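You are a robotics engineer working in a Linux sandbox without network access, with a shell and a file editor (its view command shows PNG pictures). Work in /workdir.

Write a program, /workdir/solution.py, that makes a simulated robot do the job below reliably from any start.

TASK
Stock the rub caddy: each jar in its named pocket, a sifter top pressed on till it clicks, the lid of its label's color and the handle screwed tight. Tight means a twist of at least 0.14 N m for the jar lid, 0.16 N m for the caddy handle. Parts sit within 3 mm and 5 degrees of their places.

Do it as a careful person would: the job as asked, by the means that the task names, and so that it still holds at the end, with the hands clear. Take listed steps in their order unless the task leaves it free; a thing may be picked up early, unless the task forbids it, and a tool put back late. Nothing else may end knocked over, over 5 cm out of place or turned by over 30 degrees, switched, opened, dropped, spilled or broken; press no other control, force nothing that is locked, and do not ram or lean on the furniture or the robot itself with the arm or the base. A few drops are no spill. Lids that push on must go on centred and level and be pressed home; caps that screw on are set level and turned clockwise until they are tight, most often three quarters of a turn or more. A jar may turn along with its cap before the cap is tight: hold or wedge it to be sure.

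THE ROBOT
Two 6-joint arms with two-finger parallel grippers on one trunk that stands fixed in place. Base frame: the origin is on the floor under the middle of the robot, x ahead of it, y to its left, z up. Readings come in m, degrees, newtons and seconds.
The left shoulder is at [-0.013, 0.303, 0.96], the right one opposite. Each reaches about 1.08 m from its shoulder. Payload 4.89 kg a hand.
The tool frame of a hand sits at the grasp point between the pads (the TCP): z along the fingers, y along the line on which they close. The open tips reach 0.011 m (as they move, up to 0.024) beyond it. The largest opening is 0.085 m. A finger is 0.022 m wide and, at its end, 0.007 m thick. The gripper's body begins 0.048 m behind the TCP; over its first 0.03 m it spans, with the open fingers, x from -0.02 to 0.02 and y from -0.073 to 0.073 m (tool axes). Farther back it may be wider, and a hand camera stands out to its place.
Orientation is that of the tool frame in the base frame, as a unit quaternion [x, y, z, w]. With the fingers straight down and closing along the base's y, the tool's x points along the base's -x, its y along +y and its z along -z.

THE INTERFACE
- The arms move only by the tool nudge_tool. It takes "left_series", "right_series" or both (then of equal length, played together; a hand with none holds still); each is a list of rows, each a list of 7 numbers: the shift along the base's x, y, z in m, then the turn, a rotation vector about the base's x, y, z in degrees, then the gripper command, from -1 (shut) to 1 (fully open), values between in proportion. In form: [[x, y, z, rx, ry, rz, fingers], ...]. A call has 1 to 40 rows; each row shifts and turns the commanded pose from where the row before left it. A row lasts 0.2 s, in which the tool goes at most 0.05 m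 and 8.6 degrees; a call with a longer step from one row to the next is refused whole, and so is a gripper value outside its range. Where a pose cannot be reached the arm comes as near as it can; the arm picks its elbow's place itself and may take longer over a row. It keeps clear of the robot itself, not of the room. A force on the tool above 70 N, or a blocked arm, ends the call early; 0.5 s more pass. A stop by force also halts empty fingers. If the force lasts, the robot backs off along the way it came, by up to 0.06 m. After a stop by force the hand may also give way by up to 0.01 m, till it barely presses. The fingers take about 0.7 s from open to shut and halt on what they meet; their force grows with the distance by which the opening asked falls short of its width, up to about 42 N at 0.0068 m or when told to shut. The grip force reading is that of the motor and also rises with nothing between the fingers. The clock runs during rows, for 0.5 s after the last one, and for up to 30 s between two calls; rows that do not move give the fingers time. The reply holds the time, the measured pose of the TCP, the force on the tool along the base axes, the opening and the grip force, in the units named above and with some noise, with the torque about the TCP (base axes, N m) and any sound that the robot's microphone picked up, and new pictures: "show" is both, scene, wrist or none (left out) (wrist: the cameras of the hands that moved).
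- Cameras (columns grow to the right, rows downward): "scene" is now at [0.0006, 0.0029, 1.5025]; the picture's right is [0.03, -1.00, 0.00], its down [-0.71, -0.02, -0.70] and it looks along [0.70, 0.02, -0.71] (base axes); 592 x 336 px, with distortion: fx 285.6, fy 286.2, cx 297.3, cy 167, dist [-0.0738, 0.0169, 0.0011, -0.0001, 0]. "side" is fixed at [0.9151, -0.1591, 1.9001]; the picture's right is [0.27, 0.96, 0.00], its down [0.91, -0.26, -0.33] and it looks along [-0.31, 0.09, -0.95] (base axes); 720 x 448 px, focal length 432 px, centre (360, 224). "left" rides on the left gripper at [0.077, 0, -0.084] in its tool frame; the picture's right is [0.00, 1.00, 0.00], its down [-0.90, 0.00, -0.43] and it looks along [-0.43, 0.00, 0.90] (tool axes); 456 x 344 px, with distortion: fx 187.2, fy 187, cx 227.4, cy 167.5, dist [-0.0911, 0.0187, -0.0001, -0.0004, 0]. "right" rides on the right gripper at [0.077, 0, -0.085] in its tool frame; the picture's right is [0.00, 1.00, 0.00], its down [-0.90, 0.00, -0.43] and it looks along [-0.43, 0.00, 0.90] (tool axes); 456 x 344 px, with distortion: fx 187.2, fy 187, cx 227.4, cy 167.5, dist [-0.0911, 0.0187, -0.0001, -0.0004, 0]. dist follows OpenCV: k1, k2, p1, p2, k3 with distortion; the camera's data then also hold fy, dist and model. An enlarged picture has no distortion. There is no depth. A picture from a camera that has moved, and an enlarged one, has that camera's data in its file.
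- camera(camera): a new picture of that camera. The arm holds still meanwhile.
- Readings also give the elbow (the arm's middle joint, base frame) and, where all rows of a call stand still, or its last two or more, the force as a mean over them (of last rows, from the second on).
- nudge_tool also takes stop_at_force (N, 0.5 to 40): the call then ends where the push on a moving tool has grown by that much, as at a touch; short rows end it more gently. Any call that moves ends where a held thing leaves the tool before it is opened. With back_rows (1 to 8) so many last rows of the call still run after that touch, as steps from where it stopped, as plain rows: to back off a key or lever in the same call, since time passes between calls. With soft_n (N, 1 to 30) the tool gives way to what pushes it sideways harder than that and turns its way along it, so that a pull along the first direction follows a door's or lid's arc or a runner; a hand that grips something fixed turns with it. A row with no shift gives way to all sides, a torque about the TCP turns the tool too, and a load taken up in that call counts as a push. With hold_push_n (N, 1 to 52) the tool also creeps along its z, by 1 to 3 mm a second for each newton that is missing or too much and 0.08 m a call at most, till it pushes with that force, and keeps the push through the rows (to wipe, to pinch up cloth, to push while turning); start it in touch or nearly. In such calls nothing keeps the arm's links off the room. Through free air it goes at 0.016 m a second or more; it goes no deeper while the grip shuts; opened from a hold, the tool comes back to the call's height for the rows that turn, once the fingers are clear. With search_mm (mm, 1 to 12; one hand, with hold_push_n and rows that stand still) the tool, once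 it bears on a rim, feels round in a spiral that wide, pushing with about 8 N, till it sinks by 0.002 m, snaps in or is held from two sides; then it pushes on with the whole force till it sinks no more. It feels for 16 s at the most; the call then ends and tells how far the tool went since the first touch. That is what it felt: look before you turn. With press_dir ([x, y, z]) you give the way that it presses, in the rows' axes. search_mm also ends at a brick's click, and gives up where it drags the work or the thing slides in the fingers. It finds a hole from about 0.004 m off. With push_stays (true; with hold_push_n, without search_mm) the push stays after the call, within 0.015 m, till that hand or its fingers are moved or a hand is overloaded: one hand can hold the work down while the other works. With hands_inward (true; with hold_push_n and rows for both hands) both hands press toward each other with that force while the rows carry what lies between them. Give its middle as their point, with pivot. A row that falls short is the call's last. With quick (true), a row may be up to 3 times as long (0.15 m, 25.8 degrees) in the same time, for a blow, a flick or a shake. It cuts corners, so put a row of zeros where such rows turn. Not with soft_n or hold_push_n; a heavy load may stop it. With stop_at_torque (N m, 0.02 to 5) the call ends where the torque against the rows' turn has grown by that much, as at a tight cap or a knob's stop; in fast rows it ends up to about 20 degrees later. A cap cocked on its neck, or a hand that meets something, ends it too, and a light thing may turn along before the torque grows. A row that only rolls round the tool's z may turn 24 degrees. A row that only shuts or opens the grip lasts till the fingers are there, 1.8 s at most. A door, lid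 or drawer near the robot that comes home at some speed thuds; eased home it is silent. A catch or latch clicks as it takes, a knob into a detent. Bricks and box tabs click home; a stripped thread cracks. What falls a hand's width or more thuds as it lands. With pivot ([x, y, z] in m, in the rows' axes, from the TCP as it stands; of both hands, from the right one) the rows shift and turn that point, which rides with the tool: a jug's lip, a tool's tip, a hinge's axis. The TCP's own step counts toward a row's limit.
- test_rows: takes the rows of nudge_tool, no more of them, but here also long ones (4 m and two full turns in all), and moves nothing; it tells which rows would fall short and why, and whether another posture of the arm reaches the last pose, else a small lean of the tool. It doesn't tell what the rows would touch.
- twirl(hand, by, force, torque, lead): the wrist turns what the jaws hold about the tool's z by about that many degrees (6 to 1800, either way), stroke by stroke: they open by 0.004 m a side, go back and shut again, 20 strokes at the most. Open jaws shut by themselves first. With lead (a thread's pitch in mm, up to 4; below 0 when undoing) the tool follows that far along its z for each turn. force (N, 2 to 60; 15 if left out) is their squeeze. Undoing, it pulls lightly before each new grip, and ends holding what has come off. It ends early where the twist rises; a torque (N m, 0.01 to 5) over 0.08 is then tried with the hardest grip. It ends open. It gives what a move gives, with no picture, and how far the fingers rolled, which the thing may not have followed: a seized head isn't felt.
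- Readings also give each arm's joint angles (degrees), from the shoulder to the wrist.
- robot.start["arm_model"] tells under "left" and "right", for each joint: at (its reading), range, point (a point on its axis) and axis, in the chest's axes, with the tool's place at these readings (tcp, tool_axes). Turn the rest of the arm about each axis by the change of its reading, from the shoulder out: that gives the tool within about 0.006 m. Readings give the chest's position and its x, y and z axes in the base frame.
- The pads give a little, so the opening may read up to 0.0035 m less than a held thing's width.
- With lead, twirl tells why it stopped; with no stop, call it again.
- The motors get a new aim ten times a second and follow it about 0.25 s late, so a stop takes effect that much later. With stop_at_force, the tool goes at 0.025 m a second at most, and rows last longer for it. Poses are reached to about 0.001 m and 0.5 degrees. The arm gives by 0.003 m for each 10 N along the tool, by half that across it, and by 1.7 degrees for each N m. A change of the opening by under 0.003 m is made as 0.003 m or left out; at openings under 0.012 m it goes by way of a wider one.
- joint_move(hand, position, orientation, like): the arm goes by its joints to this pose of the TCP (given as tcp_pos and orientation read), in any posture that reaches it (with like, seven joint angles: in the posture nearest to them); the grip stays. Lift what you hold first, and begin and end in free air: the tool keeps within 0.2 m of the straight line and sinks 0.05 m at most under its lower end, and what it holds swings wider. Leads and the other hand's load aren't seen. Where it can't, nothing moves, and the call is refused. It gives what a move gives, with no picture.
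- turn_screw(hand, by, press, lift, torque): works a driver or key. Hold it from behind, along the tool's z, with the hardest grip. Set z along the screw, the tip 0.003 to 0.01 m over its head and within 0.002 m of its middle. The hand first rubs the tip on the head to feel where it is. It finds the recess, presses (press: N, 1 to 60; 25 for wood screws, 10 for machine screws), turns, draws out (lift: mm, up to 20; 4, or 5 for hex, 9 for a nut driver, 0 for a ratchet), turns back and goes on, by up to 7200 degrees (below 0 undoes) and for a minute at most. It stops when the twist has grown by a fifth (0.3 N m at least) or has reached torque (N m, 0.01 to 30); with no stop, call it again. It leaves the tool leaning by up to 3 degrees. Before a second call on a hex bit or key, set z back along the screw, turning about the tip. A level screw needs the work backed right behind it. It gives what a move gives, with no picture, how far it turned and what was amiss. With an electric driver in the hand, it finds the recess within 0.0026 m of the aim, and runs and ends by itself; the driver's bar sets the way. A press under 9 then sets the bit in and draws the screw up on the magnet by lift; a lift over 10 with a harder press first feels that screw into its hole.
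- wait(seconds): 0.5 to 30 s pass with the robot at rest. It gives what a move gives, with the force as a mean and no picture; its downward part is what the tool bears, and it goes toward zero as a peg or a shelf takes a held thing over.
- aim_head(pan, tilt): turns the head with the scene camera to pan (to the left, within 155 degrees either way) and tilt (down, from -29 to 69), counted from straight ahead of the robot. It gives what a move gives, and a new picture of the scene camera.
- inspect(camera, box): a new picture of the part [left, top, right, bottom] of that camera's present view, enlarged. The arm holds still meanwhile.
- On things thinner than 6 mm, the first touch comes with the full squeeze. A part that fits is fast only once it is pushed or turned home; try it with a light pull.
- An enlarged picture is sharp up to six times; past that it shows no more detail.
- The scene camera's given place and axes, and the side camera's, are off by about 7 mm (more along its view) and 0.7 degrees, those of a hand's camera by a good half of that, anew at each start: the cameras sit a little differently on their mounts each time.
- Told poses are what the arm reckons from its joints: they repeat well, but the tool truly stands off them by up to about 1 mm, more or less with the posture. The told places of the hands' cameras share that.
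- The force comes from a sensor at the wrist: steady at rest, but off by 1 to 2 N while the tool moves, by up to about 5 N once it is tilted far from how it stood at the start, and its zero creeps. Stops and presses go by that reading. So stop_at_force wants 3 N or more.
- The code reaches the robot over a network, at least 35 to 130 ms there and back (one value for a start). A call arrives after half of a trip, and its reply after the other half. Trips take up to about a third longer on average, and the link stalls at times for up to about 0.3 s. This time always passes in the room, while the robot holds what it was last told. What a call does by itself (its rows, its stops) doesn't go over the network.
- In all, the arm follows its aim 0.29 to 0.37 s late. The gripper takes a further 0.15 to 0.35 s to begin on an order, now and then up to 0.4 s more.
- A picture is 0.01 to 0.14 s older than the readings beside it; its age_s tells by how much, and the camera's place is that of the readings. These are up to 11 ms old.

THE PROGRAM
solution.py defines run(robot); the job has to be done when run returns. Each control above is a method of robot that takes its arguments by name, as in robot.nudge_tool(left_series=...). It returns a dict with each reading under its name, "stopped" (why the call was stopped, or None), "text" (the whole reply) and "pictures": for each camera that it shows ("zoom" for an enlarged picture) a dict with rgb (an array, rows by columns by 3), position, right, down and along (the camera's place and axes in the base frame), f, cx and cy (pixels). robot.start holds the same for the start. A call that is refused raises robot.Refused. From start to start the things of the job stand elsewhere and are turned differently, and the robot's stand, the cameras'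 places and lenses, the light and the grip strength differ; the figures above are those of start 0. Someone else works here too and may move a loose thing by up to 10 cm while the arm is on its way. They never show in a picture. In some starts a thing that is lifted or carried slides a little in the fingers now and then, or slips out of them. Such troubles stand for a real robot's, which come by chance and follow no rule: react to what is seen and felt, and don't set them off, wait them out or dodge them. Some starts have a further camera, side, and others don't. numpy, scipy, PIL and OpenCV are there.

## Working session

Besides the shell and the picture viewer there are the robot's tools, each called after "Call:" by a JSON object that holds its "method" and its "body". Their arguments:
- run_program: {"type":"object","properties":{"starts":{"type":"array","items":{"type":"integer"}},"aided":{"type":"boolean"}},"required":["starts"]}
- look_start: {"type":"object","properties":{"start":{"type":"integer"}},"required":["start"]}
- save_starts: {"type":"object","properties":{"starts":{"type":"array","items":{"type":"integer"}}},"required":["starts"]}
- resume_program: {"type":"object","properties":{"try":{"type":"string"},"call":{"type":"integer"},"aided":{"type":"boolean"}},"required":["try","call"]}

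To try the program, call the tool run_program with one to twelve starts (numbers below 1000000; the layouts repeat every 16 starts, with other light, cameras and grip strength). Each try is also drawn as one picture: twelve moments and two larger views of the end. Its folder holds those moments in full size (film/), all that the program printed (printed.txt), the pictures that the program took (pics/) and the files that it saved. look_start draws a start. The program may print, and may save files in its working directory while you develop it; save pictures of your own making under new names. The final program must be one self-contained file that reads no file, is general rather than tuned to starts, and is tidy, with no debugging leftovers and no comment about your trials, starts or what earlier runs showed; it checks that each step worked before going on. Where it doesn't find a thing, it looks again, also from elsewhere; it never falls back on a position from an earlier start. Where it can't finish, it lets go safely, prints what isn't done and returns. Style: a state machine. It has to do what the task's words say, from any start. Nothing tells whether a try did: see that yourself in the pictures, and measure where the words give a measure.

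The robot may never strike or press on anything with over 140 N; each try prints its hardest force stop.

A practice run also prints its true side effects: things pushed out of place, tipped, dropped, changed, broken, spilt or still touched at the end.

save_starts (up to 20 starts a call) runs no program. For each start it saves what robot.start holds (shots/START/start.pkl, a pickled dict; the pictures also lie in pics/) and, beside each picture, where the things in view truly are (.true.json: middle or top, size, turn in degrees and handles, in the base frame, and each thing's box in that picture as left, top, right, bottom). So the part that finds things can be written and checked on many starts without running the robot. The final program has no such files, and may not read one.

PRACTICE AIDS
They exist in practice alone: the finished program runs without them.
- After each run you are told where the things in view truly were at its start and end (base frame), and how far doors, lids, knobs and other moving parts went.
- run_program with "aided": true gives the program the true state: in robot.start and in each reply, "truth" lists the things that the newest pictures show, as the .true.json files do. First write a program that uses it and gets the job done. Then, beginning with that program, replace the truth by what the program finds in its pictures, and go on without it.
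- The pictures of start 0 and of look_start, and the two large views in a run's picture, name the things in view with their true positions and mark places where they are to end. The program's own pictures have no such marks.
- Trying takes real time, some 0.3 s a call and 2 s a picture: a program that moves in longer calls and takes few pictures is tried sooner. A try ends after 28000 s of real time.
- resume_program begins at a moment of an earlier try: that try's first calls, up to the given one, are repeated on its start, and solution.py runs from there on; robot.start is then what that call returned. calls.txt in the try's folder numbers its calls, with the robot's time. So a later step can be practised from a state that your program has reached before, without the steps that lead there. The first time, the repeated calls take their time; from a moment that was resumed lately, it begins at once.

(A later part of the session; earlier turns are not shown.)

```bash
cd /workdir/dev; cat src/c_eyes.py
```

```text
def caddy_places(view, count=3):
    """Where the view shows a bar of pale wood of the caddy's size on a darker ground, the likeliest first."""
    cell, height = 0.006, COUNTER + 0.7 * CADDY_SIZE[2]
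    xs, ys = np.arange(-0.3, 1.4, cell), np.arange(-1.3, 1.3, cell)
    ground = np.stack([*np.meshgrid(xs, ys), np.full((len(ys), len(xs)), height)], axis=-1)
    pixels = view.project(ground)
    in_view = (view.sample(view.blind, pixels, 1) == 0) & (view.depth(ground) > 0.05)
    wood = view.sample(view.map("wood"), pixels) * in_view
    shifts = cell * np.stack(np.meshgrid(np.arange(-42, 43), np.arange(-42, 43)), axis=-1)
    yaws, merits = np.arange(0.0, 180.0, 4.0), []
    for yaw in yaws:
        beyond = (abs(shifts @ turn(yaw)[:2, :2]) - CADDY_SIZE[:2] / 2).max(axis=-1)
        inside, around = beyond < 0, (beyond > 0.02) & (beyond < 0.055)
        merits.append(cv2.filter2D(wood, -1, inside / inside.sum() - 1.5 * around / around.sum(), borderType=cv2.BORDER_CONSTANT))
    best, turned, places = np.max(merits, axis=0), np.argmax(merits, axis=0), []
    while len(places) < count and best.max() > 0.12:
        row, column = np.unravel_index(best.argmax(), best.shape)
        places.append(Thing("caddy", np.array([xs[column], ys[row], COUNTER]), yaws[turned[row, column]], score=float(best.max())))
        cv2.circle(best, (int(column), int(row)), 25, 0, -1)
    return places


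def caddy_either_way(view, guess):
    """Fit the caddy, whichever way round it stands, to a view whose camera may be well off its told place."""
    caddy = max((fit([view], replace(guess, yaw=guess.yaw + flip), (0.03, 0.01, 6.0, 0.0), 0.04, np.arange(-9.0, 10.0, 3.0))
                 for flip in (0.0, 180.0)), key=lambda thing: thing.score)
    sight = caddy.middle - view.position
    return replace(caddy, at=caddy.at + sight * (COUNTER - caddy.at[2]) / sight[2])


def zoom_box(picture, at, radius, shift=np.zeros(3)):
    """The part of a camera's picture that shows a ball of this radius; the camera sits off its told place by shift."""
    local = np.array([(at - picture["position"]) @ picture[key] for key in ("right", "down", "along")]) - shift
    depth = max(local[2], 0.03)
    flat = np.clip(local[:2] / depth, -1.5, 1.5)
    k1, k2 = (0.0, 0.0) if picture.get("dist") is None else picture["dist"][:2]
    centre = [picture["cx"], picture["cy"]] + picture["f"] * flat * (1 + k1 * (flat @ flat) + k2 * (flat @ flat) ** 2)
    size = np.array(picture["rgb"].shape[1::-1])
    half = size / 2 * np.clip(2 * radius * math.sqrt(1 + flat @ flat) * picture["f"] / depth / size[1], 1 / 6, 0.9)
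    centre = np.clip(centre, half, size - half)
    return [int(edge) for edge in np.r_[np.ceil(centre - half), np.floor(centre + half)]]


def word_likeness(view, thing, corner, along, down):
    """How much the print on a rectangle of the thing looks like each of the names; all 0 if like none."""
    columns, rows = np.meshgrid(np.linspace(0, 1, 160), np.linspace(0, 1, 48))
    pixels = view.project(thing.point(corner + columns[..., None] * along + rows[..., None] * down))
    if view.sample(view.blind, pixels, 1).any():
        return np.zeros(len(NAMES))
    colours = view.sample(view.rgb, pixels)
    paper = np.median(np.vstack([colours[0], colours[-1]]), axis=0)

    def cropped(ink):
        rows, columns = (np.flatnonzero(ink.max(axis=axis) > 0.5 * np.percentile(ink, 98)) for axis in (1, 0))
        ink = cv2.resize(ink[rows[0]:rows[-1] + 1, columns[0]:columns[-1] + 1], (96, 24), interpolation=cv2.INTER_AREA)
        return cv2.GaussianBlur(ink, (0, 0), 1.6).ravel()

    seen = cropped(np.linalg.norm(colours - paper, axis=2) + 1e-6 * columns.astype(np.float32))
    printed = [cv2.putText(np.zeros((90, 420), np.float32), name, (10, 65), cv2.FONT_HERSHEY_SIMPLEX, 2.2, 1.0, 8) for name in NAMES]
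    likenesses = np.array([np.corrcoef(seen, cropped(word))[0, 1] for word in printed])
    return likenesses * (likenesses.max() > 0.4)


def read_tag(view, caddy, pocket):
    half, (near, far) = NAME_HALF_LENGTH - 0.0015, NAME_ACROSS
    corner = np.array([POCKET_ALONG[pocket] - half, far - 0.0015, CADDY_SIZE[2]])
    return word_likeness(view, caddy, corner, np.array([2 * half, 0.0, 0.0]), np.array([0.0, near - far + 0.003, 0.0]))


def read_label(view, jar):
    """How much the first word on the jar's labels looks like each of the names."""
    likenesses, half = np.zeros(len(NAMES)), LABEL_HALF_WIDTH - 0.001
    sight = view.position - jar.middle
    for yaw in (0, 90, 180, 270):
        frontal = jar.axes @ heading(yaw) @ sight / np.linalg.norm(sight)
        if frontal > 0.3:
            corner = LABEL_OUT * heading(yaw) + half * heading(yaw - 90) + 0.066 * UP
            likenesses += frontal * word_likeness(view, jar, corner, 2 * half * heading(yaw + 90), -0.016 * UP)
    return likenesses


def blobs(view, mask, least, most):
    """The pixels of each blob of the mask whose area, were it on the counter, lies between least and most."""
    mask = cv2.morphologyEx((mask & (view.blind == 0)).astype(np.uint8), cv2.MORPH_CLOSE, np.ones((3, 3), np.uint8))
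    count, labels, stats, centres = cv2.connectedComponentsWithStats(mask)
    for label in range(1, count):
        place = view.drop(centres[label], COUNTER + 0.02)
        if least < stats[label, cv2.CC_STAT_AREA] * (view.depth(place) / view.f) ** 2 < most and flat_distance(place, view.position) < 0.5:
            yield np.argwhere(labels == label)[:, ::-1].astype(float)


def centred(kind, middle, yaw, pitch, colour=""):
    thing = Thing(kind, middle, yaw, pitch, colour)
    return replace(thing, at=middle - thing.axes[:, 2] * thing.length / 2)


def swung(thing, angle, height):
    """The thing turned about the vertical through the point of its axis at that height."""
    turned = replace(thing, yaw=thing.yaw + angle)
    return replace(turned, at=thing.point(height * UP) - height * turned.axes[:, 2])


def handle_guesses(view):
    brown = view.map("brown") > 0.5
    wide = cv2.getStructuringElement(cv2.MORPH_ELLIPSE, (round(0.045 * view.f / (view.position[2] - COUNTER)),) * 2)
    furniture = cv2.morphologyEx(cv2.medianBlur(brown.astype(np.uint8), 5), cv2.MORPH_OPEN, wide)
    for pixels in blobs(view, brown & (cv2.dilate(furniture, np.ones((5, 5), np.uint8)) == 0), 0.0005, 0.005):
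        points = view.drop(pixels, COUNTER + HANDLE_RADIUS)
        middle = points.mean(axis=0)
        axis = np.linalg.svd(points - middle, full_matrices=False)[2][0]
        low, high = np.percentile((points - middle) @ axis, [0.5, 99.5])
        places = [(low + high) / 2] if high - low > 0.122 else [low + HANDLE_LENGTH / 2, high - HANDLE_LENGTH / 2]
        if 0.04 < high - low < 0.16:
            yield [centred("handle", middle + place * axis, bearing(axis) + flip, 90.0) for place in places for flip in (0, 180)]


def guesses(view, kind, colour, fallen):
    """For each blob that may be such a part, the ways in which the part could stand there or, if fallen, lie."""
    if kind == "handle":
        yield from handle_guesses(view)
        return
    least, most = {"jar": (0.0001, 0.003), "lid": (0.0005, 0.004), "sifter": (0.0002, 0.003)}[kind]
    for pixels in blobs(view, view.map(colour or "white") > 0.5, least, most):
        def place(height):
            return view.drop(pixels.mean(axis=0), COUNTER + height)
        blank = Thing(kind, np.zeros(3))
        away = bearing(place(0.0) - view.position)
        if kind == "jar":
            label = np.mean(LABEL_SPAN)
            ways = [Thing(kind, place(label) - label * UP + 0.02 * heading(away), away, colour=colour)]
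        else:
            ways = [centred(kind, place(blank.length / 2), away, 0.0, colour)]
        if fallen and kind != "sifter":
            ways.append(centred(kind, place(2 * blank.radius) - blank.radius * UP if kind == "jar" else place(blank.radius), away, 90.0, colour))
        yield ways


def settle(views, guess, reach, rough=False):
    """Fit a loose part. A rough guess is tried in all its turns."""
    turns = (0.0,)
    if guess.kind == "sifter" and not guess.lying:
        turns = HOLE_TURNS
    elif rough and guess.kind == "jar":
        turns = np.arange(-45.0, 45.0, 15.0)
    elif rough and guess.lying and guess.kind != "handle":
        turns = np.arange(-180.0, 180.0, 20.0)
    leeway = (0.01, 0.004 if guess.lying else 0.002, 0.0 if guess.kind == "lid" and not guess.lying else 30.0, 4.0 * guess.lying)
    thing = fit(views, guess, leeway, reach, turns)
    if thing.lying and thing.kind != "handle":
        # Another thing may pass for a part on its side, the more so if that may lean.
        thing.score *= 0.9 - 0.015 * abs(abs(thing.pitch) - 90)
    return thing


def fill(view, thing):
    """The share of the thing's coloured faces that shows their colour; None if too little of them is in view."""
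    patches = [patch for patch in shown(view, thing) if patch.colour != "dark"]
    corners = [thing.point(patch.points) for patch in patches]
    whole = sum(cv2.contourArea(cv2.convexHull(view.project(points).astype(np.float32))) for points in corners)
    mask = (view.paint(corners) > 0) & (view.blind == 0)
    return float(view.map(patches[0].colour)[mask].mean()) if mask.sum() > max(40, 0.6 * whole) else None


def best_of(found, wanted, views, fixed):
    """The best borne out of the found parts, as many of each (kind, colour) as are wanted."""
    def merit(thing):
        shares = [share for share in (fill(view.towards(thing, found + fixed), thing) for view in views) if share is not None]
        return thing.score * min(1.0, np.mean(shares or [0.5]) / 0.55)

    chosen = []
    for worth, _, thing in sorted(((merit(thing), -index, thing) for index, thing in enumerate(found)), reverse=True):
        same = [other for other in chosen if (other.kind, other.colour) == (thing.kind, thing.colour)]
        if worth > 0.4 and len(same) < wanted.count((thing.kind, thing.colour)) and all(other.gap(thing.middle) > 0.003 for other in chosen):
            chosen.append(thing)
    return chosen


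class Eyes:
    """Takes the pictures and finds the things in them."""

    def __init__(self, robot):
        self.robot = robot
        self.mounts = {}                 # for each hand, how its camera sits off its told place
        self.lenses = {}                 # for each hand, a whole picture and the tool's pose at that time
        self.tag_words = np.zeros((len(POCKET_ALONG), len(NAMES)))
        self.jar_words = {colour: np.zeros(len(NAMES)) for colour in COLOURS}

    def pocket_name(self, pocket):
        return NAMES[linear_sum_assignment(-self.tag_words)[1][pocket]]

    def pocket_colour(self, pocket):
        """The colour of the label that bears this pocket's name."""
        colours = linear_sum_assignment(-np.array([self.jar_words[colour] for colour in COLOURS]).T)[1]
        return COLOURS[colours[NAMES.index(self.pocket_name(pocket))]]

    # ------------------------------------------------------------------ pictures

    def look(self, hand, at=None, radius=0.0):
        """A view of the hand's camera, enlarged round a point if one is given, and blind to the hand itself."""
        tool, axes = hand.measured()
        mount = self.mounts.get(hand.side, np.zeros(6))
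        if at is None:
            picture = self.robot.camera(camera=hand.side)["pictures"][hand.side]
            self.lenses[hand.side] = picture, tool, axes
        else:
            whole, tool_then, axes_then = self.lenses[hand.side]
            box = zoom_box(whole, tool_then + axes_then @ ((at - tool) @ axes), radius, mount[:3])
            picture = self.robot.inspect(camera=hand.side, box=box)["pictures"]["zoom"]
        view = View(picture, mount)
        view.paint([tool + hull @ axes.T for hull in hand_hulls(hand.width + 0.003)], view.blind, 0.001)
        return view

    # ------------------------------------------------------------------ the caddy

    def caddy_from_head(self):
        """The things that the head camera may take for the caddy, each fitted to an enlarged picture."""
        picture = self.robot.camera(camera="scene")["pictures"]["scene"]
        seen = []
        for place in caddy_places(View(picture)):
            if 0.35 < flat_distance(place.at, np.zeros(3)) < 1.25:
                close = self.robot.inspect(camera="scene", box=zoom_box(picture, place.middle, 0.16))["pictures"]["zoom"]
                seen.append(caddy_either_way(View(close), place))
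                if seen[-1].score > 0.5:
                    break
        return seen

    def caddy_near(self, hand, guess):
        """The caddy, if the hand's camera shows it near the guess; else None."""
        view = self.look(hand)
        places = [guess] + [place for place in caddy_places(view, 2) if flat_distance(place.at, guess.at) < 0.15]
        for place in places:
            caddy = caddy_either_way(view, place)
            if caddy.score > 0.4:
                return caddy
        return None

    def look_along(self, hand, caddy, hide):
        """A whole view, and close views of the two halves of the caddy."""
        views = [self.look(hand)] + [self.look(hand, caddy.point([along, 0.0, 0.025]), 0.075) for along in (-0.095, 0.095)]
        return [view.without(hide) for view in views]

    def calibrate(self, side, views, guess):
        """Fit the caddy and the camera's mount to views from several poses; the caddy, or None if it is not there."""
        wide = views[::3]
        caddy = fit(wide, guess, (0.02, 0.0, 5.0, 0.0), 0.03, (-3.0, 0.0, 3.0), mount_leeway=(0.006, 0.008))
        for view in views:
            view.remount(wide[0].mount)
        caddy = fit(views, caddy, (0.02, 0.0, 5.0, 0.0), 0.004, mount_leeway=(0.006, 0.008))
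        if caddy.score < 0.55:
            return None
        self.mounts[side] = views[0].mount
        for view in views:
            self.tag_words += [read_tag(view, caddy, pocket) for pocket in range(len(POCKET_ALONG))]
        return caddy

    def caddy_in(self, view, caddy):
        """The caddy where it was or, failing that, wherever the view shows it; None if it does not."""
        leeway = (0.01, 0.0, 3.0, 0.0)
        seen = fit([view], caddy, leeway, 0.012)
        if seen.score < 0.55:
            places = [replace(place, yaw=caddy.yaw + wrap(place.yaw - caddy.yaw, 180.0)) for place in caddy_places(view, 2)]
            seen = max([seen] + [fit([view], place, leeway, 0.03, np.arange(-9.0, 10.0, 3.0)) for place in places], key=lambda thing: thing.score)
        return seen if seen.score > 0.4 else None

    # ------------------------------------------------------------------ the loose parts

    def scan(self, hand, view, wanted, known, fixed, fallen):
        """The parts of the wanted (kind, colour) that the view shows. Each new one gets a close look."""
        found = []
        for kind, colour in sorted(set(wanted), key=lambda want: want[0] != "lid"):
            # The caddy's tags and its shaded wood could be taken for a sifter or the handle, a seated jar for a loose one.
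            for ways in guesses(view.without(thing for thing in fixed if thing.kind != "caddy" or not colour), kind, colour, fallen):
                if any(thing.score > 0.8 and thing.gap(way.middle) < 0.003 and thing.kind != kind for thing in found for way in ways):
                    continue
                ways = [way for way in (settle([view.towards(way, fixed)], way, 0.012, rough=True) for way in ways) if way.score > 0.3]
                if not ways:
                    continue
                best = max(ways, key=lambda way: way.score)
                same = [thing for thing in known + found if (thing.kind, thing.colour) == (kind, colour) and thing.score > 0.8
                        and np.linalg.norm(thing.middle - best.middle) < 0.006 and abs(wrap(thing.yaw - best.yaw, 90.0)) < 6 + 90 * (kind in ("lid", "sifter"))]
                found += same[:1] or self.close_look(hand, ways, fixed, 0.005)
        return found

    def close_look(self, hand, ways, others, reach):
        """The way in which a part lies, of those that are guessed, as a list that is empty if none is borne out."""
        best = max(ways, key=lambda way: way.score)
        view = self.look(hand, best.middle, max(0.042, 0.65 * best.length)).towards(best, others)
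        thing = max((settle([view], way, reach) for way in ways), key=lambda way: way.score)
        if thing.kind == "jar" and thing.lying:
            turned = max((swung(thing, angle, np.mean(LABEL_SPAN)) for angle in (0, 90, 180, 270)), key=lambda jar: read_label(view, jar).max())
            thing = settle([view], turned, 0.003)
        thing.score *= min(1.0, (fill(view, thing) or 0.3) / 0.55)
        if thing.score < 0.45:
            return []
        if thing.kind == "jar":
            self.jar_words[thing.colour] += read_label(view, thing)
        if thing.upright and abs(thing.at[2] - COUNTER) < 0.0025:
            sight = thing.middle - view.position
            thing.at = thing.at + sight * (COUNTER - thing.at[2]) / sight[2]
        return [thing]

    def any_gone(self, hand, things, fixed):
        """Whether the hand's camera shows the place of any of the things empty."""
        view = self.look(hand)
        shares = [fill(view.towards(thing, things + fixed), thing) for thing in things if flat_distance(thing.at, view.position) < 0.3]
        return any(share is not None and share < 0.25 for share in shares)

    def measure(self, hand, part, others):
        """The loose part as a close look shows it, or None if it is not there."""
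        ways = [part, swung(part, 180.0, part.length / 2)] if part.kind == "handle" else [part]
        return next(iter(self.close_look(hand, ways, others, 0.012)), None)

    # ------------------------------------------------------------------ held and seated parts

    def measure_grip(self, hand, held, grip):
        """The grip as the hand's camera shows it, or None."""
        tool, axes = hand.measured()
        pads = (tool + 0.012 * axes[:, 2] - held.at) @ held.axes * UP
        spots = [held.point(0.02 * UP), held.point(0.1 * UP)] if held.kind == "handle" else [held.middle]
        views = [self.look(hand, spot, 0.04 if held.kind in ("jar", "handle") else 0.03) for spot in spots]
        leeway = (0.003, 0.003, 30.0 if held.kind == "sifter" else 0.5, 5.0)
        pitches = (0.0, -5.0, 5.0, -10.0, 10.0) if held.kind == "handle" else (0.0,)
        seen = None
        for pitch in pitches:
            guess = replace(held, pitch=held.pitch + pitch)
            guess.at = held.point(pads) - guess.axes @ pads
            other = fit(views, guess, leeway, 0.008, HOLE_TURNS if held.kind == "sifter" else (0.0,), pads)
            seen = other if seen is None or other.score > seen.score else seen
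            if seen.score > 0.75:
                break
        if seen.score < 0.45:
            return None
        return replace(grip, offset=(seen.at - tool) @ axes, lean=grip.lean + held.pitch - seen.pitch)

    def measure_caddy(self, hand, caddy, near, hide):
        """The caddy as it is seen round the point near, or None."""
        whole = self.look(hand).without(hide)
        seen = self.caddy_in(whole, caddy)
        if seen is None:
            return None
        close = self.look(hand, seen.point((near - caddy.at) @ caddy.axes), 0.06).without(hide)
        return fit([whole, close], seen, (0.003, 0.0015, 1.0, 0.0), 0.003)

    def measure_seated(self, hand, seat, others):
        """The part that should be at seat, as it is seen; None if it is not there."""
        view = self.look(hand, seat.middle, max(0.04, 0.55 * seat.length)).towards(seat, others)
        leeway = (0.003, 0.002, {"jar": 3.0, "sifter": 30.0}.get(seat.kind, 0.0), 0.0)
        seen = fit([view], seat, leeway, 0.008, HOLE_TURNS if seat.kind == "sifter" else (0.0,))
        return seen if seen.score > 0.45 else None
```

```bash
cd /workdir/dev; sed -n 1,290p src/d_job.py
```

```text
# ---------------------------------------------------------------------------------------------- the job

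TRAVEL_FLOOR = COUNTER + 0.140       # nothing that is carried hangs lower than this
DOWN = [0.0, 0.0, -1.0]
TIGHT = 0.26                         # N m; the sensor's scatter leaves this well over what is asked
PUSH = 7.0                           # N, down on a lid or the handle while it is turned
STIFFNESS = 1500.0                   # N/m, of the arm under such a push
RESTS_ON = {"sifter": "jar", "lid": "sifter"}
MOST_TURNING = {"lid": 1000.0, "handle": 2400.0}
# Where a part's bottom is, above its seat, when it first meets what it goes on and when it is well on it.
MEETS = {"jar": 0.024, "sifter": 0.007, "lid": 0.016, "handle": 0.014}
ENTERED = {"jar": 0.003, "sifter": 0.004, "lid": 0.009, "handle": 0.009}
# Where the hands look from: (ahead, to the left) of the caddy, and their swing.
NEAR_LOOKS = [(-0.06, -0.17, 0.0), (-0.15, 0.0, 0.0), (-0.06, 0.17, 0.0)]
FAR_LOOKS = [(-0.20, -0.38, -15.0), (0.0, -0.30, -10.0), (-0.26, -0.10, 0.0), (0.02, 0.0, 0.0), (0.0, 0.30, 10.0), (-0.20, 0.34, 15.0)]
# Shifts of the aim (ahead, to the left) for tries after the first.
AIM_SHIFTS = 0.0014 * np.array([(0, 0), (0, 0), (0, 1), (0, -1), (1, 0), (-1, 0), (1, 1.5), (1, -1.5), (-1, 1.5), (-1, -1.5)])


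@dataclass(eq=False)
class Step:
    kind: str
    pocket: int
    done: bool = False
    setbacks: float = 0.0


class Job:
    """The state machine. Each state is a method that returns the next one."""

    def __init__(self, robot):
        self.robot = robot
        self.hands = {side: Hand(robot, side) for side in SIDES}
        self.eyes = Eyes(robot)
        self.steps = [Step(kind, pocket) for kind in ("jar", "sifter", "lid") for pocket in range(4)] + [Step("handle", 0)]
        self.hand = None                 # the hand at work; the other one is parked
        self.caddy = None
        self.loose = []                  # the parts that lie about
        self.area = None                 # outline of the part of the counter that they came from
        self.step = self.part = self.plan = self.grip = self.goal = None
        self.aims = 0                    # tries at seating the held part
        self.clicks = 0                  # as they stood when the held part was taken
        self.fresh = False               # whether the counter has been surveyed since a part was last taken
        self.fallen = False              # whether parts may have fallen over

    def run(self):
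        state = self.find_caddy
        while state:
            state = state()

    # ------------------------------------------------------------------ bookkeeping

    def title(self, step):
        return "the handle" if step.kind == "handle" else f"the {step.kind} of pocket {self.eyes.pocket_name(step.pocket)}"

    def say(self, text):
        print(f"[{max(hand.reply['t'] for hand in self.hands.values()):5.0f} s] {text}")

    def setback(self, text, weight=1.0):
        self.step.setbacks += weight
        self.say(f"{self.title(self.step)}: {text}")

    def want(self, step):
        """The kind and colour of the step's part."""
        return step.kind, self.eyes.pocket_colour(step.pocket) if step.kind in ("jar", "lid") else ""

    def seat(self, step):
        return replace(seat_of(self.caddy, step.kind, step.pocket), colour=self.want(step)[1])

    def seated(self):
        return [self.seat(step) for step in self.steps if step.done]

    def fixed(self):
        return [self.caddy] + self.seated()

    def obstacles(self, without=None):
        return self.fixed() + [thing for thing in self.loose if thing is not without]

    def tall_things(self):
        """What may hide a piece of the caddy."""
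        return self.seated() + [thing for thing in self.loose if thing.kind == "jar"]

    def held(self):
        """The part in the fingers."""
        pose = self.hand.pose
        return replace(self.part, at=self.hand.point(self.grip.offset), yaw=pose.yaw, pitch=pose.tilt - self.grip.lean, spin=0.0)

    def open_steps(self):
        """The steps that are due: those of the earliest kind that can still be tried."""
        for kind in ("jar", "sifter", "lid", "handle"):
            ready = {step.pocket for step in self.steps if step.kind == RESTS_ON.get(kind) and step.done}
            steps = [step for step in self.steps if step.kind == kind and not step.done and step.setbacks < 7
                     and (kind not in RESTS_ON or step.pocket in ready)]
            if steps:
                return steps
        return []

    def parts_for(self, step):
        return [thing for thing in self.loose if (thing.kind, thing.colour) == self.want(step)]

    def on_area(self, thing):
        return all(cv2.pointPolygonTest(self.area, tuple(map(float, end[:2])), True) > 0.0 for end in thing.spine()[[0, -1]])

    def free_places(self, thing):
        """Places of the counter to leave a thing at, the handiest first."""
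        middle = np.mean(self.area, axis=0)
        places = np.array([[*(middle + shift), COUNTER] for shift in itertools.product(np.arange(-0.4, 0.41, 0.025), repeat=2)
                           if cv2.pointPolygonTest(self.area, tuple(map(float, middle + shift)), True) > 0.015])
        room = np.min([other.gap(places + 0.005 * UP) for other in self.obstacles(thing)], axis=0)
        rank = np.linalg.norm(places[:, :2] - middle, axis=1) - 4 * np.minimum(room, 0.085)
        return [places[index] for index in np.argsort(rank) if room[index] > 0.04][:40]

    # ------------------------------------------------------------------ moves that several states share

    def park(self, hand):
        place = arm_base(hand.side) + [0.30, 0.0, 0.31]
        hand.travel(Pose(place, 0.0, 0.0), place[2])

    def use(self, side):
        if self.hand is not self.hands[side]:
            if self.hand:
                self.park(self.hand)
            self.hand = self.hands[side]
        return self.hand

    def calibrate(self, hand):
        """Look at the caddy from three sides, to learn how the hand's camera sits. False if it is not seen."""
        if hand.side not in self.eyes.mounts:
            views = []
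            for pose in calibration_poses(hand.side, self.caddy):
                hand.travel(pose, COUNTER + 0.2, opening=FULL_OPENING)
                views += self.eyes.look_along(hand, self.caddy, self.tall_things())
            self.caddy = self.eyes.calibrate(hand.side, views, self.caddy) or self.caddy
        return hand.side in self.eyes.mounts

    def follow_caddy(self, view):
        """Whether the view shows that the caddy has been moved; its new place is kept."""
        seen = self.eyes.caddy_in(view, self.caddy)
        moved = seen is not None and (flat_distance(seen.at, self.caddy.at) > 0.005 or abs(wrap(seen.yaw - self.caddy.yaw)) > 2.0)
        self.caddy = seen if moved else self.caddy
        return moved

    def carry(self, pose):
        """Take the held part to pose, over everything on the counter. False if it is lost on the way."""
        hangs = max(0.03, float(np.linalg.norm(self.grip.offset)))
        arrived = self.hand.travel(pose, TRAVEL_FLOOR + hangs)
        return arrived and self.holding()

    def holding(self):
        return abs(self.hand.width - self.grip.width) < 0.005

    def let_go(self):
        for room in (LEAVING_ROOM, TAKING_ROOM, 2 * TAKING_ROOM):
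            if abs(self.hand.grip(self.grip.width + room) - self.hand.opening) < 0.003 and self.hand.read("gripper_force") < 8:
                break
        self.hand.sync()

    def rise(self, height):
        self.hand.travel(self.hand.pose.shifted(height * UP), 0.0)

    # ------------------------------------------------------------------ states

    def find_caddy(self):
        """Look for the caddy with the head, and make sure of it with a hand's camera."""
        for hand in self.hands.values():
            self.park(hand)
        doubtful = []
        for pan, tilt in ((None, None), (0, 35), (35, 42), (-35, 42)):
            if pan is not None:
                self.robot.aim_head(pan=pan, tilt=tilt)
            for guess in self.eyes.caddy_from_head():
                if guess.score < 0.4:
                    doubtful.append(guess)
                elif self.make_sure_of(guess):
                    return self.survey
        if any(self.make_sure_of(guess) for guess in sorted(doubtful, key=lambda guess: -guess.score)[:2]):
            return self.survey
        self.say("the caddy is nowhere to be seen")
        return self.finish

    def make_sure_of(self, guess):
        """Whether a hand's camera bears out that the caddy stands there."""
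        side, pose = overlook(guess, -0.12, 0.0, 0.0, None)
        hand = self.use(side)
        hand.travel(pose, pose.at[2])
        self.caddy = self.eyes.caddy_near(hand, guess)
        if self.caddy and self.calibrate(hand):
            return True
        self.park(hand)
        return False

    def survey(self):
        """Look over the counter round the caddy and list the loose parts; look farther while any is missing."""
        wanted = [self.want(step) for step in self.steps if not step.done]
        views, found, order = [], [], -1 if self.hand.side == "left" else 1
        for place in NEAR_LOOKS[::order] + FAR_LOOKS[::-order]:
            side, pose = overlook(self.caddy, *place, self.hand.side)
            hand = self.use(side)
            self.calibrate(hand)
            hand.travel(pose, pose.at[2], opening=FULL_OPENING)
            views.append(self.eyes.look(hand))
            self.follow_caddy(views[-1].without(self.tall_things()))
            found += self.eyes.scan(hand, views[-1], wanted, self.loose + found, self.fixed(), self.fallen or place in FAR_LOOKS)
            parts = best_of(found, wanted, views, self.fixed())
            if len(views) >= len(NEAR_LOOKS) and sum(part.score > 0.65 for part in parts) == len(wanted):
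                break
        self.loose, self.fresh = parts, True
        if self.area is None:
            corners = self.caddy.point(np.array(list(itertools.product((-0.5, 0.5), (-0.5, 0.5), (0,)))) * CADDY_SIZE)
            points = np.vstack([corners] + [thing.middle for thing in self.loose])[:, :2]
            self.area = cv2.convexHull(points.astype(np.float32))[:, 0]
        return self.choose

    def choose(self):
        """Pick the next carry."""
        steps = self.open_steps()
        if not steps:
            return self.finish
        if not any(step.done for step in self.steps) and self.plan_clearing(steps[0]):
            return self.fetch
        pairs = [(step, part) for step in steps for part in self.parts_for(step)]
        if not pairs:
            self.step = steps[0]
            self.setback("not found, looking again", 2.0)
            return self.survey
        for relay in (False, True):
            options = []
            for step, part in pairs:
                if step.kind == "sifter" and step is not pairs[0][0] and not relay and options:
                    break
                plan = self.plan_for(step, part, relay)
                if plan:
                    switch = 0.4 * (self.hand.side != plan.side)
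                    options.append((plan.cost + switch + step.setbacks, len(options), step, part, plan))
            if options:
                self.step, self.part, self.plan = min(options)[2:]
                return self.fetch
        self.step = pairs[0][0]
        self.setback("the hands cannot get at it", 2.5)
        return self.survey

    def plan_for(self, step, part, relay):
        goal, obstacles = self.seat(step), self.obstacles(part)
        if not relay:
            return plan_seating(part, goal, obstacles)
        upside_down = abs(part.pitch) > 120
        return plan_shifting(part, self.free_places(part), obstacles,
                             lambda there: self.on_area(there) and (upside_down or plan_seating(there, goal, obstacles)))

    def plan_clearing(self, step):
        """Plan to move a part that the jars would shut in, while the caddy is still empty."""
        for part in self.loose:
            if part.kind == "jar" or flat_distance(part.middle, self.caddy.at) > 0.33 or step.setbacks > 2:
                continue
            shut_in = [self.caddy] + [self.seat(other) for other in self.steps if other.kind != "handle"]
            if not reachable(part, shut_in):
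                plan = plan_shifting(part, self.free_places(part), self.obstacles(part),
                                     lambda there: self.on_area(there) and reachable(there, shut_in))
                if plan:
                    self.step, self.part, self.plan = step, part, plan
                    return True
        return False

    def fetch(self):
        """Go to the part, measure it from close by, and take it."""
        plan, part = self.plan, self.part
        hand = self.use(plan.side)
        self.calibrate(hand)
        opening = plan.grip.width + TAKING_ROOM
        hover = plan.pick.shifted((0.058 if part.kind == "jar" else 0.045) * UP)
        above = replace(hover, at=np.array([*hover.at[:2], TRAVEL_FLOOR + 0.06]))
        hand.travel(above, above.at[2], opening=opening)
        if self.eyes.any_gone(hand, [part] if self.fresh else self.loose, self.fixed()):
            self.setback("something has been moved", 0.5)
            return self.survey
        if not hand.travel(hover, 0.0):
            self.setback("the hand met something on its way")
            return self.survey
        seen = self.eyes.measure(hand, part, self.obstacles(part))
        if seen is None:
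            self.setback("the part is not where it was")
            return self.survey
        turned = wrap(seen.yaw - part.yaw) if part.lying else wrap(seen.yaw - part.yaw, 90.0) * (part.kind == "jar")
        moved = np.linalg.norm(seen.spine() - part.spine(), axis=1).max()
        part.at, part.yaw, part.pitch = seen.at, seen.yaw, seen.pitch
        if moved > 0.006 or abs(turned) > 10.0:
            self.step.setbacks += 0.5
            return self.choose
        pick, self.grip = grasp(part, plan.pick.yaw + turned, plan.pick.tilt, plan.spot)
```

```bash
cd /workdir/dev; sed -n 291,550p src/d_job.py; cat src/e_dev.py src/e_run.py
```

```text
        hand.travel(pick.shifted((hand.pose.at[2] - pick.at[2] - 0.01) * UP), 0.0)
        if not hand.move(pick, step=0.005, stop_at_force=7):
            self.setback("the fingers met something on the way down")
            self.rise(0.06)
            return self.survey
        hand.grip(SHUT)
        if not self.holding():
            self.setback(f"the fingers closed to {hand.width * 1000:.0f} mm")
            hand.grip(opening)
            self.rise(0.06)
            return self.survey
        at, axes = hand.measured()
        self.grip = replace(self.grip, offset=(part.at - at) @ axes * [1, 0, 1])
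        self.loose.remove(part)
        self.aims, self.clicks, self.fresh = 0, hand.clicks, False
        return self.bring if plan.seats else self.put_down

    def bring(self):
        """Carry the part till it is high over its seat, and see that the caddy is still there."""
        hand, seat = self.hand, self.seat(self.step)
        over = self.looking_pose(np.array([*seat.at[:2], TRAVEL_FLOOR + 0.015]))
        if not self.carry(within_reach(hand.side, over)):
            return self.lost
        if self.follow_caddy(self.eyes.look(hand).without(self.tall_things() + [self.held()])):
            self.setback("the caddy has been moved", 0.5)
            _, yaw = best_put(hand.side, self.grip, self.seat(self.step), self.obstacles(), True)
            self.plan = replace(self.plan, yaw=self.plan.yaw if yaw is None else yaw)
            return self.set_aside if yaw is None or self.step.setbacks > 6 else self.bring
        return self.aim

    def looking_pose(self, point):
        """The pose in which the held part is at point, and leans so that the camera sees under it."""
        return self.grip.pose(point, self.plan.yaw, max(0.0, 20.0 - self.grip.lean))

    def find_seat(self):
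        """Where the held part is to go, as the camera shows it, or None."""
        step, seat = self.step, self.seat(self.step)
        if step.kind in RESTS_ON:
            below = self.seat(Step(RESTS_ON[step.kind], step.pocket))
            seen = self.eyes.measure_seated(self.hand, below, self.beside(seat) + [self.held()])
            return seen and replace(seat, at=seen.at + seat.at - below.at)
        seen = self.eyes.measure_caddy(self.hand, self.caddy, seat.point(MEETS[step.kind] * UP), self.tall_things() + [self.held()])
        if seen is None:
            return None
        self.caddy = replace(seen, at=np.array([*seen.at[:2], COUNTER]))
        return replace(seat_of(seen, step.kind, step.pocket), colour=seat.colour)

    def beside(self, seat):
        return [thing for thing in self.tall_things() if flat_distance(thing.at, seat.at) > 0.02]

    def aim(self):
        """Bring the part near its seat and measure both."""
        step, hand = self.step, self.hand
        gap = MEETS[step.kind] + (0.045 if step.kind in RESTS_ON else 0.014)
        if not hand.travel(self.looking_pose(self.seat(step).at + gap * UP), 0.0) or not self.holding():
            return self.lost
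        self.grip = self.eyes.measure_grip(hand, self.held(), self.grip) or self.grip
        self.goal = self.find_seat()
        if self.goal is None:
            self.setback("its seat is not where it was")
            return self.set_aside
        seated = self.grip.pose(self.goal.at, self.plan.yaw)
        if clearance(hand.side, seated, self.grip.width + LEAVING_ROOM, self.obstacles()) < 0.0005:
            self.setback("the part has slid too far in the fingers")
            return self.set_aside
        return self.insert

    def insert(self):
        """Lower the part onto its seat, and feel whether it went on."""
        kind, hand, grip = self.step.kind, self.hand, self.grip
        yaw = self.plan.yaw + (wrap(self.goal.yaw - self.plan.yaw, 90.0) if kind == "jar" else 0.0)
        ahead = heading(yaw)
        seat = self.goal.at + AIM_SHIFTS[self.aims] @ np.array([ahead, heading(yaw + 90)])
        rim = seat + MEETS[kind] * UP
        if kind in ("sifter", "lid"):
            # With its near edge dipped, a cap hooks round the neck and draws it to the middle as it is levelled.
            way = [grip.pose(rim + 0.001 * (forward * ahead + up * UP), yaw, dip) for forward, up, dip in (
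                (-4, 10, 12), (-4, 4, 12), (-4, 1.2, 12), (-2, 1.2, 12), (0, 1.2, 12), (2, 1.1, 12), (2, 0.8, 12),
                (2, -0.3, 8), (1.5, -1.3, 4), (1, -2.2, 0), (0, -3, 0))]
            hand.travel(way[0], 0.0)
            hand.play(way)
        else:
            above = grip.pose(rim + 0.005 * UP, yaw)
            hand.reach(above, offset=grip.offset, within=0.0005)
        hand.move(grip.pose(seat - 0.002 * UP, yaw), step=0.003, stop_at_force=10 if kind == "jar" else 5)
        if not self.holding():
            return self.lost
        height = hand.point(grip.offset)[2] - seat[2]
        if height < ENTERED[kind]:
            return {"jar": self.check, "sifter": self.press}.get(kind, self.screw)
        self.say(f"{self.title(self.step)}: stopped {height * 1000:.1f} mm above its seat")
        hand.move(hand.pose.shifted((MEETS[kind] + 0.008 - min(height, MEETS[kind])) * UP), step=0.006)
        self.aims += 1
        if self.aims < len(AIM_SHIFTS):
            return self.aim
        self.setback("it does not go on", 2.5)
        return self.set_aside

    def press(self):
        """Press the held sifter till it clicks, for as long as the pads do not slide on it."""
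        hand = self.hand
        height, depth, sunk = hand.read("tcp_pos")[2], 0.0, 0.0
        for push in [0.008] + [0.002] * 9:
            if hand.clicks > self.clicks or sunk > 0.003:
                break
            hand.move(hand.pose.shifted(-push * UP), step=0.002)
            depth, sunk = depth + push, height - hand.read("tcp_pos")[2]
        hand.move(hand.pose.shifted((depth - sunk) * UP), step=0.005)
        self.let_go()
        return self.check if hand.clicks > self.clicks else self.press_on_top

    def press_on_top(self):
        """Press the sifter home with the shut finger tips."""
        hand = self.hand
        self.rise(0.03)
        hand.grip(SHUT)
        tips = np.array([math.copysign(0.011, hand.pose.tilt) * (abs(hand.pose.tilt) > 5), 0.0, tip_length(SHUT)])
        on_top = Pose.placing(tips, self.goal.point([0.0, 0.0, SIFTER_HEIGHT]), hand.pose.yaw, hand.pose.tilt)
        hand.reach(on_top.shifted(0.006 * UP))
        hand.move(on_top.shifted(-0.03 * UP), step=0.002, stop_at_force=28)
        if hand.clicks == self.clicks:
            self.say(f"{self.title(self.step)}: pressed hard, but no click was heard")
        return self.check

    def screw(self):
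        """Turn the lid or handle clockwise, stroke by stroke, till it is tight."""
        hand, turned = self.hand, 0.0
        self.grip = replace(self.grip, offset=self.grip.offset * [1, 0, 1])
        seat = replace(self.goal, at=np.array([*hand.point(self.grip.offset)[:2], self.goal.at[2]]))
        while turned < MOST_TURNING[self.step.kind]:
            yaw = hand.unwound(hand.pose).yaw
            low, high = stroke_range(hand.side, self.grip, seat, yaw, self.obstacles())
            if yaw - low < 25:
                self.let_go()
                self.grip = self.plan.grip
                hand.reach(self.grip.pose(seat.at + 0.002 * UP, high), offset=self.grip.offset)
                hand.grip(SHUT)
                yaw = hand.unwound(hand.pose).yaw
            if not self.holding():
                return self.lost
            if self.turn_to(seat, low + 8, angle=5.0, hold_push_n=PUSH, press_dir=DOWN, stop_at_torque=0.2):
                hand.move(hand.pose.shifted(0.8 * PUSH / STIFFNESS * UP))
            elif self.tighten(seat):
                self.say(f"{self.title(self.step)}: tight after {turned + yaw - hand.unwound(hand.pose).yaw:.0f} degrees")
                return self.check
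            turned += max(10.0, yaw - hand.unwound(hand.pose).yaw)
        self.setback("it does not get tight")
        return self.check

    def turn_to(self, seat, yaw, **options):
        """Turn the held part about its axis, at the height that it has."""
        foot = np.array([*seat.at[:2], self.hand.point(self.grip.offset)[2]])
        return self.hand.move(self.grip.pose(foot, yaw), offset=self.grip.offset, **options)

    def twist(self, seat):
        """The torque about the seat's axis."""
        hand = self.hand
        return float(hand.read("wrist_torque")[2] + np.cross(hand.read("tcp_pos") - seat.at, hand.read("ft_force"))[2])

    def tighten(self, seat):
        """Turn on in small steps. True, with the part let go, if the twist proves it tight."""
        hand = self.hand
        yaw, idle = hand.pose.yaw, self.twist(seat)
        for count in range(1, 11):
            self.turn_to(seat, yaw - 2.0 * count)
            twist = self.twist(seat)
            if twist - idle > TIGHT + 0.04:
                self.let_go()
                self.say(f"   twist {twist - idle:.2f} / {twist - self.twist(seat):.2f}")
                if twist - self.twist(seat) > TIGHT - 0.02:
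                    return True
                hand.grip(SHUT)
                return False
            if count >= 4 and twist - idle < 0.07:
                break
        return False

    def check(self):
        """Let go, and see whether the part sits as it should."""
        step, hand = self.step, self.hand
        if self.holding():
            self.let_go()
        self.rise(0.055)
        seen = self.eyes.measure_seated(hand, self.goal, self.beside(self.goal))
        if seen is None:
            hand.travel(within_reach(hand.side, self.grip.pose(self.goal.at + 0.06 * UP, self.plan.yaw, 20.0 - self.grip.lean)), 0.0)
            seen = self.eyes.measure_seated(hand, self.goal, self.beside(self.goal))
        if seen and flat_distance(seen.at, self.goal.at) < 0.004 and abs(seen.at[2] - self.goal.at[2]) < 0.0035:
            step.done = True
            self.say(f"{self.title(step)}: done")
            return self.choose
        self.setback("it does not sit as it should")
        return self.survey

    def set_aside(self):
        """Find a free place for the held part."""
        part, hand = self.part, self.hand
        for place in self.free_places(part):
            for goal in resting(part, place, hand.side, -90.0, True):
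                if self.on_area(goal) and min(other.gap(goal.spine()).min() for other in self.obstacles()) > part.radius + 0.02:
                    _, yaw = best_put(hand.side, self.grip, goal, self.obstacles(), False)
                    if yaw is not None:
                        self.plan = replace(self.plan, goal=replace(goal, yaw=yaw), yaw=yaw, seats=False)
                        return lambda: self.put_down() and self.survey
        pitch = self.plan.pick.tilt - self.plan.grip.lean
        self.plan = replace(self.plan, goal=replace(part, yaw=self.plan.pick.yaw, pitch=pitch), yaw=self.plan.pick.yaw)
        return lambda: self.put_down() and self.survey

    def put_down(self):
        """Leave the held part on the counter."""
        hand, goal = self.hand, self.plan.goal
        if not self.carry(self.grip.pose(goal.at + 0.025 * UP, goal.yaw, goal.pitch)):
            return self.lost
        self.grip = self.eyes.measure_grip(hand, self.held(), self.grip) or self.grip
        hand.move(self.grip.pose(goal.at - 0.001 * UP, goal.yaw, goal.pitch), step=0.004, stop_at_force=4)
        self.let_go()
        self.rise(0.05)
        self.loose.append(goal)
        return self.choose

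    def lost(self):
        """The part has left the fingers, or the hand has met something."""
        if self.holding():
            self.setback("the hand met something on its way")
            self.rise(0.04)
            return self.set_aside
        self.setback("the part has slipped out of the fingers")
        self.fallen = True
        self.rise(0.05)
        return self.survey

    def finish(self):
        if self.hand:
            self.park(self.hand)
        undone = [self.title(step) for step in self.steps if not step.done]
        self.say("not done: " + ", ".join(undone) if undone else "the caddy is stocked")
        return None


def facing(caddy):
    """The heading in which the robot looks across the caddy."""
    return caddy.yaw + 90 if heading(caddy.yaw + 90) @ caddy.at > 0 else caddy.yaw - 90


def overlook(caddy, ahead, along, swing, side_at_work):
    """The side and pose of a hand that looks down from high over this place by the caddy."""
    wish = Pose(caddy.at + turn(facing(caddy)) @ [ahead, along, 0.30], facing(caddy) + swing, 0.0)
    poses = {side: within_reach(side, wish) for side in SIDES}
    side = min(SIDES, key=lambda side: flat_distance(poses[side].at, wish.at) + (posture(side, poses[side]) is None) - 0.04 * (side == side_at_work))
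    return side, poses[side]


def calibration_poses(side, caddy):
    along = heading(facing(caddy) + 90)
    centre = caddy.at + along * np.clip((arm_base(side) - caddy.at) @ along, -0.1, 0.1)
    return [within_reach(side, Pose(centre + height * UP - 0.04 * heading(facing(caddy) + swing), facing(caddy) + swing, tilt))
            for swing, tilt, height in ((-35.0, 10.0, 0.21), (35.0, 10.0, 0.21), (0.0, 30.0, 0.18))]

import sys,pickle,contextlib,time
UNTIL=1e9
class Spy:
    def __init__(s,robot):
        s.r=robot; s.start=robot.start; s.Refused=robot.Refused; s.f=open('trace.txt','w'); s.n=0; s.pics=[]; s.truth=robot.start.get('truth'); s.t=0
    def __getattr__(s,name):
        fn=getattr(s.r,name)
        def call(**k):
            r=fn(**k); s.n+=1; s.t=r.get('t',s.t)
            if name in('camera','inspect'):
                key,p=next(iter(r['pictures'].items())); p=dict(p); p['rgb']=cv2.imencode('.png',p['rgb'])[1]; s.pics.append((key,p))
                if r.get('truth') is not None: s.truth=r['truth']
            if name in('nudge_tool','wait'):
                side='left' if 'left_series' in k else 'right' if 'right_series' in k else s.side
                s.side=side
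                fr=sys._getframe(1); st=[]
                while fr:
                    if isinstance(fr.f_locals.get('self'),Job): st.append(fr.f_code.co_name)
                    fr=fr.f_back
                A=Rotation.from_quat(r[side+'_orientation']).as_matrix()
                heard=r['text'].split('heard')[1].split('\n')[0][:30] if 'heard' in r['text'] else ''
                print('%4d %6.1f %s %-22s p %s yaw %6.1f tilt %5.1f F %s T %s w %.1f g %.0f %s %s'%(s.n,r['t'],side[0],'<'.join(st[:-1])[:22],np.round(np.array(r[side+'_tcp_pos'])*1e3,1),bearing(A[:,1])-90,math.degrees(math.atan2(-A[2,0],-A[2,2])),np.round(r[side+'_ft_force'],1),np.round(r[side+'_wrist_torque'],2),r[side+'_width']*1e3,r[side+'_gripper_force'],str(r['stopped'] or '')[:50],heard),file=s.f,flush=True)
            if r.get('t',0)>UNTIL: raise Over
            return r
        return call
KINDS={'rub caddy':'caddy','jar lid':'lid','sifter top':'sifter','caddy handle':'handle'}
def err(spy,t):
    if t is None: return 'None'
    o='%s %s %s y%.0f p%.1f s%.2f'%(t.kind,t.colour,(t.at*1e3).round(0),t.yaw,t.pitch,t.score)
    T=[x for x in spy.truth or [] if 'centre' in x and KINDS.get(x['name'],'jar' if 'rub jar' in x['name'] else '')==t.kind]
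    if T:
        m=t.middle+(.007*UP if t.kind=='caddy' else 0); x=min(T,key=lambda x:np.linalg.norm(x['centre']-m))
        o+=' err %s dy %.1f tilt %s'%(((m-x['centre'])*1e3).round(1),wrap(t.yaw-x.get('yaw',0),90) if t.kind in('jar','caddy') else 0,x.get('tilt'))
    return o
def plain(a):
    if isinstance(a,Hand): return ('Hand',a.side,{k:v for k,v in a.reply.items() if k.startswith(a.side)},plain(a.pose))
    if isinstance(a,(Thing,Grip,Pose)): return (type(a).__name__,dict(vars(a)))
    if isinstance(a,View): return ('View',)
    if isinstance(a,list): return [plain(x) for x in a]
    return a
def watch(job,spy):
    eyes=job.eyes; count=[0]
    def wrapm(name):
        fn=getattr(eyes,name)
        def call(*a):
            args=[plain(x) for x in a]; t0=time.process_time(); r=fn(*a); count[0]+=1
            pickle.dump(dict(name=name,args=args,pics=spy.pics,mounts=dict(eyes.mounts),truth=spy.truth,result=plain(r),call=spy.n),open('e%03d.pkl'%count[0],'wb')); spy.pics=[]
            if name=='measure_grip' and r: g=job.grip; job.grip=r; o=err(spy,job.held())+' d %s'%((r.offset-g.offset)*1e3).round(1); job.grip=g
            elif name=='caddy_from_head': o=' | '.join(err(spy,t) for t in r)
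            elif name=='scan': o='; '.join('%s %s %.2f'%(t.kind,t.colour,t.score) for t in r)
            elif name=='calibrate': o=err(spy,r)+' %s'%(eyes.mounts.get(a[0],np.zeros(6))*1e3).round(1)
            else: o=err(spy,r) if r is None or isinstance(r,Thing) else str(r)
            print('  e%03d c%d %s %.1fs: %s'%(count[0],spy.n,name,time.process_time()-t0,o))
            return r
        setattr(eyes,name,call)
    for n in('caddy_from_head','caddy_near','calibrate','scan','any_gone','measure','measure_grip','measure_caddy','measure_seated'): wrapm(n)
    sv=job.survey
    def survey(*a,**k):
        r=sv(*a,**k); want=sum(not s.done for s in job.steps)
        if len(job.loose)!=want: print('[survey] %d of %d'%(len(job.loose),want))
        for t in job.loose: print('    loose',err(spy,t))
        return r
    job.survey=survey
def run(robot):
    np.set_printoptions(suppress=True,linewidth=200)
    spy=Spy(robot); job=Job(spy); watch(job,spy)
    #HOOK
    with open('out.txt','w',buffering=1) as f, contextlib.redirect_stdout(f):
        try: job.run()
        except Over: print('[cut]')
    for l in open('out.txt'):
        if l.startswith('[') and not l.rstrip().endswith(': done') and 'twist' not in l and 'tight after' not in l: print(l.rstrip()[:150])


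def run(robot):
    Job(robot).run()
```

```bash
cd /workdir; ls; ls runs 2>/dev/null | tail -20; cat dev/rp.py; cat dev/st.py
```

```text
dev
pics
runs
shots
solution.py
start0
view
020_start15
020_start2
020_start7
020_start9
021_start0
022_start0
022_start1
022_start15
022_start2
023_start2
023_start3
023_start6
023_start7
023_start8
024_start320
024_start323
024_start324
024_start325
024_start326
024_start329
from lib import *
class FH(Hand):
    def __init__(s,side,reply,pose): s.side=side; s.reply=reply; s.pose=pose
def un(a):
    if isinstance(a,tuple) and a and a[0]=='Hand': return FH(a[1],a[2],un(a[3]))
    if isinstance(a,tuple) and a and a[0] in('Thing','Grip','Pose'): return getattr(S,a[0])(**a[1])
    if isinstance(a,list): return [un(x) for x in a]
    return a
def ev(run,n):
    d=pickle.load(open(f'/workdir/runs/{run}/e{n:03d}.pkl','rb')); d['args']=un(d['args']); d['result']=un(d['result'])
    for k,p in d['pics']: p['rgb']=cv2.imdecode(p['rgb'],1)
    d['n']=n; d['run']=run
    h=d['args'][0]
    if isinstance(h,Hand):
        d['views']=[]
        for k,p in d['pics']:
            v=View(p,d['mounts'].get(h.side,np.zeros(6))); at,A=h.measured(); v.paint([at+x@A.T for x in hand_hulls(h.width+.003)],v.blind,.001); d['views'].append(v)
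    return d
def evs(run,name=None):
    for f in sorted(glob.glob(f'/workdir/runs/{run}/e*.pkl')):
        if name is None or pickle.load(open(f,'rb'))['name']==name: yield ev(run,int(f[-7:-4]))
class Replay(Eyes):
    def __init__(s,d): Eyes.__init__(s,None); s.mounts=d['mounts']; s.v=list(d['views'])
    def look(s,hand,at=None,radius=0):
        if at is None: return [v for v in s.v if v.rgb.shape[1]>600][-1]
        z=[v for v in s.v if v.rgb.shape[1]<600 and np.linalg.norm(v.project(at)-[228,172])<120]
        return min(z,key=lambda v:np.linalg.norm(v.project(at)-[228,172])) if z else [v for v in s.v if v.rgb.shape[1]>600][-1] if any(v.rgb.shape[1]>600 for v in s.v) else s.v[-1]
def redo(d): return getattr(Replay(d),d['name'])(*[d['views'][0] if a==('View',) else a for a in d['args']])
def desc(t): return 'None' if t is None else '%s %s %s y%.0f p%.0f s%.2f'%(t.kind,t.colour,(t.middle*1e3).round(),t.yaw,t.pitch,t.score)
import re,sys,glob,numpy as np
np.set_printoptions(suppress=True,precision=2,linewidth=200)
D={}
for f in sorted(sum((glob.glob(f'/workdir/runs/{p}_start*/out.txt') for p in sys.argv[1:]),[])):
    for l in open(f):
        m=re.match(r'\s+(e\d+) c\d+ (\w+) \S+ (\w+) .*? p(\S+) s(\S+) err \[(.*?)\] dy (\S+) tilt (\S+)',l)
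        if m: e=np.array(m[6].split(),float); D.setdefault((m[2],m[3]),[]).append((np.hypot(*e[:2]),e[2],float(m[5]),f.split('/')[-2]+' '+m[1]))
        elif re.match(r'\s+e\d+ .*: None',l): print(f.split('/')[-2],l.strip())
for k,v in sorted(D.items()):
    a=np.array([x[:3] for x in v]); print(k,len(v),'xy med/max %.1f %.1f'%(np.median(a[:,0]),a[:,0].max()),'z %.1f [%.1f %.1f]'%(np.median(a[:,1]),a[:,1].min(),a[:,1].max()),'score med/min %.2f %.2f'%(np.median(a[:,2]),a[:,2].min()),'| worst',v[a[:,0].argmax()][3],'| low',v[a[:,2].argmin()][3])
```

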